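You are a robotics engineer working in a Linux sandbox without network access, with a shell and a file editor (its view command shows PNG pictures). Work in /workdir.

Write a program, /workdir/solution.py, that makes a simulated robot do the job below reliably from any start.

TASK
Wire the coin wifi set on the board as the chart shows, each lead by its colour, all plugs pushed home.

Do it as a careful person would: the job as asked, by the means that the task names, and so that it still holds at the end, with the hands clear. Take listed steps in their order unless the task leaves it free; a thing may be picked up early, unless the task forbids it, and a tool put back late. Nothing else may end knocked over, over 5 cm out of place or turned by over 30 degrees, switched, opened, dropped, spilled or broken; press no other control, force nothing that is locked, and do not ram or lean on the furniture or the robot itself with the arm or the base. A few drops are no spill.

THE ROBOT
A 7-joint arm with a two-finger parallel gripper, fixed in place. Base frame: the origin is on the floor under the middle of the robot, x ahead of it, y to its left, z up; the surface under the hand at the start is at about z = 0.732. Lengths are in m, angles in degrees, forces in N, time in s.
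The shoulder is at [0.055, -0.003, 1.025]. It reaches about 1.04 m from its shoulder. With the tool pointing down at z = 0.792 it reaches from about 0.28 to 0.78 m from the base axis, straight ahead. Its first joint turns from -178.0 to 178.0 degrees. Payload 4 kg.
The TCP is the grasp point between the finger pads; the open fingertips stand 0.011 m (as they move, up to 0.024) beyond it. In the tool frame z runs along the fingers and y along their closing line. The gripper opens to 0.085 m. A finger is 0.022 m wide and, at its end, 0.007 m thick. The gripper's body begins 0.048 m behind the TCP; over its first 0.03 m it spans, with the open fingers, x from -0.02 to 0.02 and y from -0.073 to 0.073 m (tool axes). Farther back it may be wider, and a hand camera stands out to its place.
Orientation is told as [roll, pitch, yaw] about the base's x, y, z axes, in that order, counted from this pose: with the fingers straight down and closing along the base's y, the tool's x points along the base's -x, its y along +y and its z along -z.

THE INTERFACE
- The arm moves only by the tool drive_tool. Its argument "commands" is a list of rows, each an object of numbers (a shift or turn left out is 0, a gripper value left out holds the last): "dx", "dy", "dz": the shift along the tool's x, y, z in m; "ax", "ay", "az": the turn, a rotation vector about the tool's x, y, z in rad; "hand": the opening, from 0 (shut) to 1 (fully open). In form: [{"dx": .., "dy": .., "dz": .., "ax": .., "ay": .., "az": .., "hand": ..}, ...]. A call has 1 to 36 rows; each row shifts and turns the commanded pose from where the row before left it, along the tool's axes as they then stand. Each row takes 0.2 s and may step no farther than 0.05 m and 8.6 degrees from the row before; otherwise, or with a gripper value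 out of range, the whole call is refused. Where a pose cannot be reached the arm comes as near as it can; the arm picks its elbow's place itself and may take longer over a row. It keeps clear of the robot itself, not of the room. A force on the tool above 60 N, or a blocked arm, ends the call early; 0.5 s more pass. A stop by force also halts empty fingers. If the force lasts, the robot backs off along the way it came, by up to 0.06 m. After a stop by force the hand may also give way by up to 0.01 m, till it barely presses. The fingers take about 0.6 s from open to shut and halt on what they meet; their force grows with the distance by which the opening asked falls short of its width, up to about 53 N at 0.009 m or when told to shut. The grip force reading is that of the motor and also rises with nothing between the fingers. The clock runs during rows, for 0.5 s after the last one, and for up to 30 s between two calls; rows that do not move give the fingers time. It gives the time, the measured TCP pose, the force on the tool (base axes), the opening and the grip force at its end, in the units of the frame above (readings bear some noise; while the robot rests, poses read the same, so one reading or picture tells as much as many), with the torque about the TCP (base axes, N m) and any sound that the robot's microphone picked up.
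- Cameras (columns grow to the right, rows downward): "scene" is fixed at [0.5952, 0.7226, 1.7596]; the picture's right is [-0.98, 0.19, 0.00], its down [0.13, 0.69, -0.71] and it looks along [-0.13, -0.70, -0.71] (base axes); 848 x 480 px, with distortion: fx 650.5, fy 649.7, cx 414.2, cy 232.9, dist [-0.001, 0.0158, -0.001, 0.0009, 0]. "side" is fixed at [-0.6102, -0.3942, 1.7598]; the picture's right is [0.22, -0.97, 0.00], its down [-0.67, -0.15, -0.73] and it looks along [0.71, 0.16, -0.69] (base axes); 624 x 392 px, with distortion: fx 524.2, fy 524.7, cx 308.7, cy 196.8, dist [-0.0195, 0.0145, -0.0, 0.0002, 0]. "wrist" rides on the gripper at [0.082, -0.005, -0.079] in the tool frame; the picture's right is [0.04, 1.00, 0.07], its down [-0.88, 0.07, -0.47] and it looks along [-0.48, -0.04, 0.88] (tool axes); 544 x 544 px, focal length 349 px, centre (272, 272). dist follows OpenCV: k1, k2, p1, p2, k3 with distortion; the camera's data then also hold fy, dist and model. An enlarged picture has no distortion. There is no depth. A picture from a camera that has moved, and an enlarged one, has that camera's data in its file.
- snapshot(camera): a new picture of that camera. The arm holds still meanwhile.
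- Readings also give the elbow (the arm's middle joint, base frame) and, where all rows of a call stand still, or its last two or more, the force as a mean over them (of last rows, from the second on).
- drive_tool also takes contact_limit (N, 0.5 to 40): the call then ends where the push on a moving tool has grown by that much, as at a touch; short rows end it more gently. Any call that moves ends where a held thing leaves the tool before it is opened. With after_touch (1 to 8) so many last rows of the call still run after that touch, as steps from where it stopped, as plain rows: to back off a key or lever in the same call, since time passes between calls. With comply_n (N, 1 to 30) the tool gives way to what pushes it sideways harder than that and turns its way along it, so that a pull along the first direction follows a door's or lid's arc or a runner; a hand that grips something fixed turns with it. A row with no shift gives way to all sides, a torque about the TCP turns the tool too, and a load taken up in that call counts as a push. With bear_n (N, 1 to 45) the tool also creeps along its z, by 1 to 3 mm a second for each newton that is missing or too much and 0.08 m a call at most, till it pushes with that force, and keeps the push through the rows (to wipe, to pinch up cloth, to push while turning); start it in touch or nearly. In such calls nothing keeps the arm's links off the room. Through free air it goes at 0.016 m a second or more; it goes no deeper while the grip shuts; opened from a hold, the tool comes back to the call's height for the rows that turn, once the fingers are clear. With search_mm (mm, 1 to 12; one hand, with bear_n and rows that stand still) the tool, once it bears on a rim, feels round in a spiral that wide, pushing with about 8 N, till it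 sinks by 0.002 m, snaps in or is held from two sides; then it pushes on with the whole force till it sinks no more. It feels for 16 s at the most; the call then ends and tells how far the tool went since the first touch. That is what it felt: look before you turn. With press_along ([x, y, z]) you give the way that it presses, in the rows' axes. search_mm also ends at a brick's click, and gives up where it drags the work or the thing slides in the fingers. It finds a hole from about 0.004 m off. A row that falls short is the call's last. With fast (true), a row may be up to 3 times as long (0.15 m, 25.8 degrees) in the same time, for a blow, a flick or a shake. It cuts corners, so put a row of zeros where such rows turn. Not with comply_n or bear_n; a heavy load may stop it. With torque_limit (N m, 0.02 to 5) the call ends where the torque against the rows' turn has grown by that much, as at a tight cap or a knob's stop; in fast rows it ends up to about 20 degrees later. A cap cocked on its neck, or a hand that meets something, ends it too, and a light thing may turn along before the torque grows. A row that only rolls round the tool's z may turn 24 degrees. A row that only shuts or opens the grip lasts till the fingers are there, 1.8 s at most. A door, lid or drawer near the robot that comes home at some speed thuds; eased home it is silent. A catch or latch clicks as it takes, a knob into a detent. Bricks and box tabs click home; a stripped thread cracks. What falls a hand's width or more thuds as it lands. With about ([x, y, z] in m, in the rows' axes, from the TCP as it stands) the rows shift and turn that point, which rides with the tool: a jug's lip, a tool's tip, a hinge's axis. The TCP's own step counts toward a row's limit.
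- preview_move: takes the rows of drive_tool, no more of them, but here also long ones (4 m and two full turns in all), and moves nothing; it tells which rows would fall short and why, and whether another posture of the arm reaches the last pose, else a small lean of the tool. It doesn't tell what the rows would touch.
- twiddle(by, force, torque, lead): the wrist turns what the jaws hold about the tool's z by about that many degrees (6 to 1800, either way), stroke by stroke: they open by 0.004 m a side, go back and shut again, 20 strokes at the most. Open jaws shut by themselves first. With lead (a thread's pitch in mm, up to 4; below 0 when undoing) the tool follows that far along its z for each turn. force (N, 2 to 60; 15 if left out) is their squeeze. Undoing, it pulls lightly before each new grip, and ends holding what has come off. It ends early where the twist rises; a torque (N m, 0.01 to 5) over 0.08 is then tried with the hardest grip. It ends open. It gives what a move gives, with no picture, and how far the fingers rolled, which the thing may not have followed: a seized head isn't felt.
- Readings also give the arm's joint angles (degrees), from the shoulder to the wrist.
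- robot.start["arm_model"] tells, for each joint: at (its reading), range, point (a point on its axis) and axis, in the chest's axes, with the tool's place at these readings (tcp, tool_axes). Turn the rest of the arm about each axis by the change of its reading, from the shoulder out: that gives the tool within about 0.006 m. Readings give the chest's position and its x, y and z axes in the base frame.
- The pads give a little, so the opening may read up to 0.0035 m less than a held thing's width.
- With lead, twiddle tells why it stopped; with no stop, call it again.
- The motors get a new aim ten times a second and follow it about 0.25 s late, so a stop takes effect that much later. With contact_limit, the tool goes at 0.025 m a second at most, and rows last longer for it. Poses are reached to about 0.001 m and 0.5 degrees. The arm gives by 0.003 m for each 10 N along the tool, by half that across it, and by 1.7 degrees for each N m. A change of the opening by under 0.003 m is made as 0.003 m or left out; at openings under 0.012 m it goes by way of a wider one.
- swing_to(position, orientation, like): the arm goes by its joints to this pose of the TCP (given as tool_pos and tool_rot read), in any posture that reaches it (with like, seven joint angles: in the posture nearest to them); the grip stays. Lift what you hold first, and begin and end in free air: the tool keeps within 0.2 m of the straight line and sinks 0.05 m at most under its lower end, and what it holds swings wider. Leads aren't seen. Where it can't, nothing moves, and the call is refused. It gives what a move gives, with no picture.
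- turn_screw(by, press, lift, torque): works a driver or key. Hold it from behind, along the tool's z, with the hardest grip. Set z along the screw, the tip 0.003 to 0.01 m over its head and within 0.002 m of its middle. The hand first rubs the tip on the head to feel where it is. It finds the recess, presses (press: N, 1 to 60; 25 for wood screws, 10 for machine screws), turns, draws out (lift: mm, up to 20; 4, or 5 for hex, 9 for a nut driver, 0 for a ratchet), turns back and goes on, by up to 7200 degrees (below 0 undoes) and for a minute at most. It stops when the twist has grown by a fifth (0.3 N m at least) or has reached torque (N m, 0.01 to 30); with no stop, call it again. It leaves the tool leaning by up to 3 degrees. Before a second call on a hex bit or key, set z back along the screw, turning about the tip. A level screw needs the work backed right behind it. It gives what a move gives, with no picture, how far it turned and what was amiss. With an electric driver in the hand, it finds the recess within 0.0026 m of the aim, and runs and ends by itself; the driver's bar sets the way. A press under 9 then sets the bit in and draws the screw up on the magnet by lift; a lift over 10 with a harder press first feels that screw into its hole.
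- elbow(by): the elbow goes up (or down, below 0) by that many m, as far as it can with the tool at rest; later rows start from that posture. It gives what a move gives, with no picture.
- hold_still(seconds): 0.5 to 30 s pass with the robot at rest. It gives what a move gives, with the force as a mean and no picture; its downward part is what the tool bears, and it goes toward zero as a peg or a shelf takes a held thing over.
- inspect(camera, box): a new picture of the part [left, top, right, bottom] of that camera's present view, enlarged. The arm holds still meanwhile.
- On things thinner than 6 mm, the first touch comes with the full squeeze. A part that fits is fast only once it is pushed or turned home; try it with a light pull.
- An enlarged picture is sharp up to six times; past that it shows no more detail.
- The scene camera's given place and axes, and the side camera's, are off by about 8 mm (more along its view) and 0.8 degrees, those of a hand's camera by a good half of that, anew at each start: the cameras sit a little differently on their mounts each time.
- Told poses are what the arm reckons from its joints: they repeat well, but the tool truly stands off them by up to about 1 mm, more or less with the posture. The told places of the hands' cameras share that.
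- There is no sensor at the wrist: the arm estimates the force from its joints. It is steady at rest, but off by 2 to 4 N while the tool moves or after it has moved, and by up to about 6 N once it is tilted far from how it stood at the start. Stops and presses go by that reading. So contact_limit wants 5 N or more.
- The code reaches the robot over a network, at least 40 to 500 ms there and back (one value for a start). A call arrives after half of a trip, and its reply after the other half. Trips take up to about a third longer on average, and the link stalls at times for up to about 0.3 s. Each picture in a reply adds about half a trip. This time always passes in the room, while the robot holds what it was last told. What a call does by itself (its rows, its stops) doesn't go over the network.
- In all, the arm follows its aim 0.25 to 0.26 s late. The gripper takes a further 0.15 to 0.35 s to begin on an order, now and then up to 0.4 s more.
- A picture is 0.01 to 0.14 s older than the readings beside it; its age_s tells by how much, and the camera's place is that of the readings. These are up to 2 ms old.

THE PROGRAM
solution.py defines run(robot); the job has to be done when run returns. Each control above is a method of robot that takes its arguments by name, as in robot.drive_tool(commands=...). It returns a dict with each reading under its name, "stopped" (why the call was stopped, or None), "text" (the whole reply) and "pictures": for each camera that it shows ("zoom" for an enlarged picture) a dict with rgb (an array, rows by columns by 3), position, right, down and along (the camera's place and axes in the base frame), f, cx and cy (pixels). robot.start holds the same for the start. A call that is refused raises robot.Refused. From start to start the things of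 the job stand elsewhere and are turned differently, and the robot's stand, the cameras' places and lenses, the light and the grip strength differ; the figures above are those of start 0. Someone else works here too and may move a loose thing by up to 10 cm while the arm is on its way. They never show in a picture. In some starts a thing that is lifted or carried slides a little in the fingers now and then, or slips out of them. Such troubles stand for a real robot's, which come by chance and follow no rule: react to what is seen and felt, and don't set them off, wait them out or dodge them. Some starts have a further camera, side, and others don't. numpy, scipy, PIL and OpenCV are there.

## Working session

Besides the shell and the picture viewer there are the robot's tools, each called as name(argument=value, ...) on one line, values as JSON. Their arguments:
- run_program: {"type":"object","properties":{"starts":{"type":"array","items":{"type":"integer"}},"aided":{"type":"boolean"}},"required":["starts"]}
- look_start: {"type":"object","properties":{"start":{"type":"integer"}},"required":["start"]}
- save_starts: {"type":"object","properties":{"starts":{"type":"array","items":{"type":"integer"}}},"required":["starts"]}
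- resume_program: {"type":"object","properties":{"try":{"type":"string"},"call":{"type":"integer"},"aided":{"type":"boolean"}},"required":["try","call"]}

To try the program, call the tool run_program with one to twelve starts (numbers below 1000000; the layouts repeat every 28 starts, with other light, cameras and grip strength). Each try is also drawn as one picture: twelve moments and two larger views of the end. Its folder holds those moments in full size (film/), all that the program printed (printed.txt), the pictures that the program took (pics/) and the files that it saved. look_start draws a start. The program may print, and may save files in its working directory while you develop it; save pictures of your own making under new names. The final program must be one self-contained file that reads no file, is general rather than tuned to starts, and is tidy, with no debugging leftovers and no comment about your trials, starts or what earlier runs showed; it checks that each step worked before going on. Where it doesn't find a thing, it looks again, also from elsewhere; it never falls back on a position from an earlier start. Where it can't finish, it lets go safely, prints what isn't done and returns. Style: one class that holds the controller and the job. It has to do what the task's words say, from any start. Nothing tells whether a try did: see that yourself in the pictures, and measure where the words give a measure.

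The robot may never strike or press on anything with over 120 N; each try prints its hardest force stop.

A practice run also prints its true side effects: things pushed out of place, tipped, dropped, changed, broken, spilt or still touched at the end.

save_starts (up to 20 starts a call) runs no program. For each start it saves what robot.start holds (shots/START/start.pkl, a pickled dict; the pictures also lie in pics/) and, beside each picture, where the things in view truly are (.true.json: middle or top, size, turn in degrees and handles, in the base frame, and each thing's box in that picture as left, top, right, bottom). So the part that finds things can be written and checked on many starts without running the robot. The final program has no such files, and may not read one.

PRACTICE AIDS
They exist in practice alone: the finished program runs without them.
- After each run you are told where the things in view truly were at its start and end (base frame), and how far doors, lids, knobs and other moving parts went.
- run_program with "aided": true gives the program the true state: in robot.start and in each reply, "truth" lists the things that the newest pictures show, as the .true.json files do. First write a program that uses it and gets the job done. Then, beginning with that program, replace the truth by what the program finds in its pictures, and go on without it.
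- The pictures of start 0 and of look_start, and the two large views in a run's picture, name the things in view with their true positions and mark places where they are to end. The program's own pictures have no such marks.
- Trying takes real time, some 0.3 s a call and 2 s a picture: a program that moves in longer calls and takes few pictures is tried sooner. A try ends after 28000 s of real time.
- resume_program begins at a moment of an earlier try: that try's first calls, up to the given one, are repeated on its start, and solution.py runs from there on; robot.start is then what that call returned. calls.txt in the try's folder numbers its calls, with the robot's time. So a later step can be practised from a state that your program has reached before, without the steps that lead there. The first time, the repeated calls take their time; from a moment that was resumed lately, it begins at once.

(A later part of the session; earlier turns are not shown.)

resume_program(try="017_start66", call=361)

```text
start 66: the program ran to its end; ended at 576 s after 101 calls; force stops 0; side effects: none; picture: runs/019_start66/film.png
truly, at the start (base frame, m): blue lead middle [0.574, 0.103, 0.741]; blue plug middle [0.562, 0.317, 0.744], turned 22.0 degrees; blue plug middle [0.605, -0.112, 0.744], turned -170.0 degrees; red lead middle [0.599, 0.273, 0.741]; red plug middle [0.574, 0.402, 0.744], turned 11.0 degrees; red plug middle [0.624, 0.144, 0.744], turned -169.0 degrees; yellow lead middle [0.651, -0.149, 0.741]; yellow plug middle [0.643, 0.027, 0.744], turned -4.0 degrees; yellow plug middle [0.698, -0.318, 0.744], turned -158.0 degrees; orange lead middle [0.465, 0.161, 0.741]; orange plug middle [0.409, 0.327, 0.744], turned 33.0 degrees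; orange plug middle [0.438, -0.016, 0.744], turned 162.0 degrees; white lead middle [0.564, -0.154, 0.741]; white plug middle [0.525, -0.03, 0.743], turned 3.0 degrees; white plug middle [0.606, -0.273, 0.742], turned 175.0 degrees; green lead middle [0.496, 0.254, 0.742]
truly, at the end (base frame, m): blue lead middle [0.573, 0.103, 0.741]; blue plug middle [0.563, 0.32, 0.744], turned 17.0 degrees; blue plug middle [0.605, -0.112, 0.744], turned -170.0 degrees; red lead middle [0.637, 0.273, 0.806]; red plug middle [0.644, 0.349, 0.79], turned -126.0 degrees; red plug middle [0.566, 0.204, 0.747], turned -49.0 degrees; yellow lead middle [0.651, -0.149, 0.741]; yellow plug middle [0.643, 0.027, 0.744], turned -4.0 degrees; yellow plug middle [0.698, -0.318, 0.744], turned -158.0 degrees; orange lead middle [0.465, 0.161, 0.741]; orange plug middle [0.409, 0.327, 0.744], turned 33.0 degrees; orange plug middle [0.438, -0.016, 0.744], turned 162.0 degrees; white lead middle [0.714, 0.201, 0.851]; white plug middle [0.667, 0.242, 0.8], turned 100.0 degrees; white plug middle [0.721, 0.137, 0.79], turned 103.0 degrees; green lead middle [0.496, 0.254, 0.742]
```

```bash
cd /workdir && ./lg 019_start66 0 900 170
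```

```text
1 resumed 017_start66 361
10 rake [-52.7 -74.7 10.3] [0.9 2.4 1.9]
11 raked [-52.7 -78.1 11 ] [2.5 0 4.6]
12 raked [-53.7 -119.5 10 ] [0 0.8 0 ]
13 raked [-54 -119.3 39.7] [0.5 -1.5 -1.4]
43 survey 7 red barrel [-316.6 -93.1 6.3] yaw -180 pitch 1 score 1.00 | red barrel [-53.8 -91.2 6.6] yaw 2 pitch 2 score 1.00 | red barrel [-274.8 -96.9 7.2] yaw -11 pitc
53 measure red barrel [-317 -92.7 6 ] yaw -180 pitch 0 roll -1 fit 0.69 
54 plan router 12V 2 cost 2.46 slant 75 clutter 1.4 open 20 room -2.4 rolls [-116.8 -21 ] swerve 0 n 39 cam B yz -0.02
64 pre 0.83 [1.3 -0.3 0 ]
71 grip w 10.4 gap 10.8 dp [0.9 0.6 1 ] [1.1 3 -0.1]
75 elbow [99.1, 101.2, 75.9, 120.1, 0.7, -34.2, -99.6] [93.0, 87.0, 61.3, 119.9, -21.5, -38.5, -65.1]
76 elbow [93.0, 87.0, 61.3, 119.9, -21.5, -38.5, -65.1] [80.6, 73.0, 40.8, 119.6, -36.5, -51.4, -34.2]
78 REACH row 1 [52.6, 63.8, 7.5, 112.9, -38.2, -68.0, -2.9]
78 elbow [76.3, 72.9, 41.4, 113.9, -34.1, -48.4, -33.3] [52.6, 63.8, 7.5, 112.9, -38.2, -68.0, -2.9]
79 hand 0.41 w 10.4 [0.2 0.3 0.2] [-0 0.6 -0 ] [53 64 8 113 -38 -68 -3.] [0.7 -0.6 0.3]
92 heard drive_tool snap
96 press 0.8:2 1.4:5 1.8:7 2.7:9 3.7:11 4.2:15 4.7:17 9.1:14 9.1:17 top [0.6 0.3 1.7 2.6] end [0.6 1 2.5 1.3] 3
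99 SEATED red
```

```bash
cd /workdir && cat b.sh && ./b.sh && wc -l parts/*.py solution.py && df -h . | tail -1
```

```text
#!/bin/sh
cd /workdir; cat parts/p*.py dev/t_dev.py "$@" > solution.py && python3 -m py_compile solution.py && (python3 -m pyflakes solution.py 2>/dev/null | head)
   120 parts/p0_head.py
   126 parts/p1_motion.py
    53 parts/p2_camera.py
   184 parts/p3_board.py
   331 parts/p4_leads.py
   331 parts/p5_plan.py
   366 parts/p6_job.py
  1618 solution.py
  3129 total
/dev/vda        252G   18G   64G  22% /
```

```bash
cd /workdir && cat parts/p0_head.py parts/p1_motion.py parts/p2_camera.py
```

```text
"""Wires the coin wifi set: seven leads, fourteen plugs, each pushed home in its socket."""
import contextlib
import itertools
from types import SimpleNamespace as Record

import cv2
import numpy as np
from scipy.optimize import least_squares, minimize
from scipy.spatial import cKDTree
from scipy.spatial.transform import Rotation

MM = 1e-3
X, Y, Z = np.eye(3)
TOOL_DOWN = np.diag([-1.0, 1.0, -1.0])

# The board's frame: x from the router to the aerial, y away from the robot, z up from the table.
# Devices (mm): middle along x, width, depth, height of the top.
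DEVICES = {
    "router": (-284.7, 126.0, 101.5, 42.5),
    "supply": (-142.0, 121.0, 91.5, 52.0),
    "controller": (0.0, 121.0, 116.0, 39.7),
    "injector": (123.0, 86.5, 116.0, 39.7),
    "coin": (232.1, 86.5, 111.0, 61.5),
    "aerial": (337.9, 76.5, 120.5, 46.0),
}
# Sockets (mm from the middle of their device) and the kind of plug that each takes.
SOCKETS = {
    "router LAN": (-29.6, -22.0, "rj45"),
    "router 12V": (34.4, -22.0, "barrel"),
    "supply 12VA": (-41.4, -18.0, "barrel"),
    "supply 5V": (0.0, -18.0, "usb-a"),
    "supply 12VB": (41.4, -18.0, "barrel"),
    "controller WAN": (-41.4, -31.7, "rj45"),
    "controller LAN": (0.0, -31.7, "rj45"),
    "controller COIN": (41.4, -31.7, "jack"),
    "controller 5V": (-29.6, 16.6, "usb-c"),
    "injector DATA": (-21.7, -31.7, "rj45"),
    "injector OUT": (21.7, -31.7, "rj45"),
    "injector 12V": (0.0, 16.6, "barrel"),
    "coin PULSE": (0.0, -29.6, "jack"),
    "aerial LAN": (0.0, -33.6, "rj45"),
}
# The chart: the two sockets of each lead, in the order of work. Back rows and crowded sockets come first.
CHART = {
    "white": ("supply 5V", "controller 5V"),
    "red": ("router 12V", "supply 12VA"),
    "orange": ("supply 12VB", "injector 12V"),
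    "green": ("controller LAN", "injector DATA"),
    "purple": ("controller COIN", "coin PULSE"),
    "yellow": ("injector OUT", "aerial LAN"),
    "blue": ("controller WAN", "router LAN"),
}
# The leads that a lead has to wait for, since it would stand in the way to their sockets.
AFTER = {"green": ("white", "orange"), "yellow": ("orange",), "blue": ("white", "red", "orange")}
LENGTHS = {"white": 0.222, "orange": 0.33, "red": 0.222, "green": 0.222, "purple": 0.31, "yellow": 0.31, "blue": 0.407}
# The coloured leads: range of hue, least saturation, and the mix of red, green and blue in which each stands out.
HUES = {
    "orange": (12, 39, 0.3, (1.4, 0, -1)),
    "red": (-30, 12, 0.3, (1, -1, 0)),
    "green": (85, 175, 0.17, (-1, 1, 0)),
    "purple": (245, 315, 0.17, (0, -1, 1)),
    "yellow": (39, 85, 0.15, (0, 1.4, -1)),
    "blue": (185, 245, 0.42, (-1, 0, 1)),
}
# Plugs (mm): width, thickness and edge radius of the body, then width, thickness and length of the tip.
PLUGS = {
    "rj45": (15.0, 12.0, 2.0, 11.8, 8.2, 12.3),
    "barrel": (11.0, 11.0, 5.5, 5.5, 5.5, 9.5),
    "jack": (10.0, 10.0, 5.0, 3.5, 3.5, 13.5),
    "usb-a": (15.7, 8.7, 2.0, 12.0, 4.5, 8.5),
    "usb-c": (12.2, 7.8, 2.0, 8.3, 2.5, 6.2),
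}
ROUND = ("barrel", "jack")
BODY, BOOT, CABLE = 22.5 * MM, 9 * MM, 3.8 * MM
BEZEL = (22.0, 19.0)
LINKS = (0.4208, 0.3143, 0.3095)
TABLE_HEIGHT, CLEAR = 0.732, 0.19
# Pulls (N) at which a cable counts as caught: on the empty hand, and when a lead is carried.
SNAG, TUG = 8, 11
# Where a plug is tried round its socket's middle (mm along and across the hand).
PECKS = ((0, 0), (1.4, 0), (-1.4, 0), (0, 1.3), (0, -1.3), (0, 0), (2.8, 0), (-2.8, 0),
         (1.4, 1.8), (-1.4, -1.8), (-1.4, 1.8), (1.4, -1.8))
# The arm's stiffness (N/m) downward and sideways.
FIRM, STIFF = 1900, 7000
Setback = RuntimeError


def unit(v):
    v = np.asarray(v, float)
    return v / np.maximum(np.linalg.norm(v, axis=-1, keepdims=True), 1e-12)


def spin(vector):
    return Rotation.from_rotvec(vector).as_matrix()


def turn(axis, degrees):
    return spin(np.multiply.outer(np.radians(degrees), axis))


def heading(v):
    return np.degrees(np.arctan2(v[1], v[0]))


class Wiring:
    """The controller and the job."""

    def __init__(self, robot):
        self.robot = robot
        model = robot.start["arm_model"]
        self.shoulder = np.array(robot.start["chest position"]) + np.array(model["point"][0]) * [1, 1, 0]
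        self.mount, self.sounds, self.shut = np.zeros(6), "", False
        self.read(robot.start)
        wrist = self.view(robot.start["pictures"]["wrist"])
        self.eye_offset = self.R.T @ (wrist.eye - self.p)
        self.eye_axes = self.R.T @ wrist.axes
        self.focal, self.frame_size = wrist.f, len(wrist.rgb)
        self.shapes = {kind: self.plug_parts(kind) for kind in PLUGS}
        self.bands = {colour: list(look[:2]) for colour, look in HUES.items()}
        self.seated, self.extents, self.tried, self.shunned = set(), {}, [], []

    # ------------------------------------------------------------------ moving

    def read(self, reply):
        self.reply = reply
        self.p = np.array(reply["tool_pos"])
        self.R = Rotation.from_euler("xyz", reply["tool_rot"], degrees=True).as_matrix() @ TOOL_DOWN
        self.joints = np.array(reply["joint angles"])
        self.force = np.array(reply["wrist_force"])
        self.width = reply["gripper_width"]
        self.sounds += reply.get("heard") or ""
        return reply

    def rows(self, poses, step=0.048, angle=8.5):
        """Rows that lead from the present pose through the given ones."""
        rows, p0, R0 = [], self.p, self.R
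        for p, R in poses:
            w = Rotation.from_matrix(R0.T @ R).as_rotvec()
            count = int(max(np.linalg.norm(p - p0) / step, np.degrees(np.linalg.norm(w)) / angle)) + 1
            for i in range(count):
                shift = (R0 @ spin(w * i / count)).T @ (p - p0)
                rows.append(dict(zip(("dx", "dy", "dz", "ax", "ay", "az"), (np.r_[shift, w] / count).tolist())))
            p0, R0 = p, R
        return rows

    def drive(self, rows, **options):
        """Runs the rows; tells whether they ran to their end."""
        for i in range(0, len(rows), 36):
            if self.read(self.robot.drive_tool(commands=rows[i:i + 36], **options))["stopped"]:
                return False
        return True

    def move(self, p, R=None, settle=0, step=0.045, **options):
        return self.drive(self.rows([(p, self.R if R is None else R)], step) + [{}] * settle, **options)

    def follow(self, poses, **options):
        """Drives through the poses, and raises the elbow whenever it has swung low."""
        rows = self.rows(poses)
        for i in range(0, len(rows), 12):
            if not self.drive(rows[i:i + 12] + [{}, {}] * (i + 12 >= len(rows)), **options):
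                return False
            for low in (70, 78, 78):
                if self.joints[1] > low and abs(self.joints[2]) > 40:
                    with contextlib.suppress(self.robot.Refused):
                        self.read(self.robot.elbow(by=0.1))
        return True

    def postures(self, p, R):
        """Joint angles with the elbow up, for both ways of the wrist, and the wrist's distance."""
        upper, fore, hand = LINKS
        w = p - hand * R[..., 2] - self.shoulder
        reach = np.linalg.norm(w, axis=-1)
        q4 = np.arccos(np.clip((reach ** 2 - upper ** 2 - fore ** 2) / (2 * upper * fore), -1, 1))
        q1 = np.arctan2(w[..., 1], w[..., 0])
        q2 = np.arccos(w[..., 2] / reach) - np.arctan2(fore * np.sin(q4), upper + fore * np.cos(q4))
        M = turn(Y, -np.degrees(q2 + q4)) @ turn(Z, -np.degrees(q1)) @ R * [-1, -1, 1]
        ways = [np.stack([q1, q2, 0 * q1, q4, -np.arctan2(s * M[..., 1, 2], s * M[..., 0, 2]),
                          s * np.arccos(np.clip(M[..., 2, 2], -1, 1)),
                          -np.arctan2(s * M[..., 2, 1], -s * M[..., 2, 0])], -1) for s in (1, -1)]
        return np.degrees(ways), reach

    def align(self, p, R):
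        """Creeps to a pose nearby, unless something is in the way; tells whether it got there."""
        for _ in range(4):
            if not self.move(p, R, settle=1, contact_limit=10) or np.linalg.norm(self.p - p) < 0.45 * MM:
                break
        return np.linalg.norm(self.p - p) < 2 * MM and Rotation.from_matrix(self.R.T @ R).magnitude() < 0.03

    def grip(self, opening):
        self.shut = opening == 0
        self.drive([dict(hand=min(1.0, opening / 0.085)), {}, {}])

    def roll(self, p, R):
        """The tool's lean from straight down, and its roll: zero with the camera turned away from the base."""
        lean = unit(np.cross(R[:, 2], Z)) * np.arccos(np.clip(-R[2, 2], -1, 1))
        outward = spin(-lean) @ R[:, 0]
        return lean, (heading(outward) - heading(p - self.shoulder) + 180) % 360 - 180

    def upright(self, R, share=1.0):
        return spin(-share * self.roll(self.p, R)[0]) @ R

    def stop(self, p, R, near=0.0):
        """A pose with its roll, counted so that it lies near the given one."""
        roll = self.roll(p, R)[1]
        return p, R, roll + 360 * round((near - roll) / 360)

    def here(self):
        return self.stop(self.p, self.R, self.joints[4] + self.joints[6])

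    def route(self, stops, step=0.04, angle=7.5):
        """Poses through the stops, between which lean and roll change evenly."""
        marks = [np.r_[p, self.roll(p, R)[0], np.radians(roll + heading(p - self.shoulder) + 180)] for p, R, roll in stops]
        poses = []
        for a, b in zip(marks, marks[1:]):
            count = int(max(np.linalg.norm(b[:3] - a[:3]) / step, np.degrees(np.linalg.norm(b[3:] - a[3:])) / angle)) + 1
            poses += [(m[:3], spin(m[3:6]) @ spin(m[6] * Z) @ TOOL_DOWN) for m in np.linspace(a, b, count + 1)[1:]]
        return poses

    def reachable(self, poses):
        picked = [poses[i] for i in np.unique(np.linspace(0, len(poses) - 1, 34).round().astype(int))]
        try:
            return "would fall short" not in self.robot.preview_move(commands=self.rows(picked, 4, 180))
        except self.robot.Refused:
            return False

    def swing(self, p, R, roll):
        like = min(self.postures(p, R)[0], key=lambda q: abs(q[4]) + abs(q[4] + q[6] - roll))
        angles = Rotation.from_matrix(R @ TOOL_DOWN).as_euler("xyz", degrees=True)
        try:
            self.read(self.robot.swing_to(position=p.tolist(), orientation=angles.tolist(), like=like.tolist()))
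        except self.robot.Refused:
            return False
        return True

    def travel(self, p, R, roll):
        """Takes the empty hand through free air, and by the joints if the arm has wound itself up."""
        for _ in range(2):
            poses = self.route([self.here(), (p, R, roll)])
            wound = abs(self.joints[2]) > 60 or abs(self.joints[4]) > 110 or not self.reachable(poses)
            if wound and min(self.p[2], p[2]) > TABLE_HEIGHT + 0.16 and self.swing(p, R, roll):
                poses = [(p, R)]
            if not self.follow(poses):
                raise Setback("the arm was stopped on its way")
            if np.linalg.norm(self.p - p) < 0.01 and Rotation.from_matrix(self.R.T @ R).magnitude() < 0.05:
                return True
        return False

    # ------------------------------------------------------------------ seeing

    def view(self, picture, mount=np.zeros(6)):
        axes = np.stack([picture["right"], picture["down"], picture["along"]], 1)
        return Record(rgb=picture["rgb"], f=picture["f"], centre=np.array([picture["cx"], picture["cy"]]) - 0.5,
                      eye=picture["position"] + axes @ mount[3:], axes=axes @ spin(mount[:3]),
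                      p=self.p, R=self.R, width=self.width)

    @staticmethod
    def project(view, points):
        d = (points - view.eye) @ view.axes
        return view.centre + view.f * d[..., :2] / np.maximum(d[..., 2:], 1e-6)

    @staticmethod
    def rays(view, pixels):
        d = (np.asarray(pixels, float) - view.centre) / view.f
        return unit(d @ view.axes[:, :2].T + view.axes[:, 2])

    @staticmethod
    def sample(image, pixels):
        """Values of the image at these pixels, and which of them lie inside it."""
        flat = pixels.reshape(-1, 2).astype(np.float32)
        padded = np.resize(flat, (len(flat) // 1024 + 1, min(1024, len(flat)), 2))
        values = cv2.remap(image, padded, None, cv2.INTER_LINEAR).reshape(-1, *image.shape[2:])[:len(flat)]
        inside = ((pixels >= 0) & (pixels <= np.array(image.shape[1::-1]) - 1)).all(-1)
        return values.reshape(pixels.shape[:-1] + image.shape[2:]), inside

    def picture(self, target=None, span=None):
        """A wrist picture: the whole view, or enlarged to so many metres round the target."""
        if target is None:
            return self.view(self.robot.snapshot(camera="wrist")["pictures"]["wrist"], self.mount)
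        size = self.frame_size
        d = (target - self.p - self.R @ self.eye_offset) @ (self.R @ self.eye_axes)
        half = int(np.clip(self.focal * span / d[2], size / 6, size) / 2)
        u, v = np.clip(size / 2 + self.focal * d[:2] / d[2], half, size - half).astype(int).tolist()
        reply = self.robot.inspect(camera="wrist", box=[u - half, v - half, u + half, v + half])
        return self.view(reply["pictures"]["zoom"], self.mount)

    def look(self, target, eye, roll=0.0):
        """Brings the wrist camera to the eye point, with the target in the part of its view that is free."""
        outward = unit((target - self.shoulder) * [1, 1, 0])
        for _ in range(12):
            along = unit(target - eye)
            right = unit(np.cross(along, turn(Z, roll) @ outward))
            R = np.stack([right, np.cross(along, right), along], 1) @ turn(X, -10.0) @ self.eye_axes.T
            R = Rotation.from_matrix(R).as_matrix()
            p = eye - R @ self.eye_offset
            (joints, _), reach = self.postures(p, R)
            if reach < 0.71 and joints[1] > -12 and joints[3] < 135 and joints[5] < 108:
                break
            eye = eye + outward * (0.015 if joints[1] <= -12 or joints[3] >= 135 else -0.015)
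        return self.travel(*self.stop(p, R))
```

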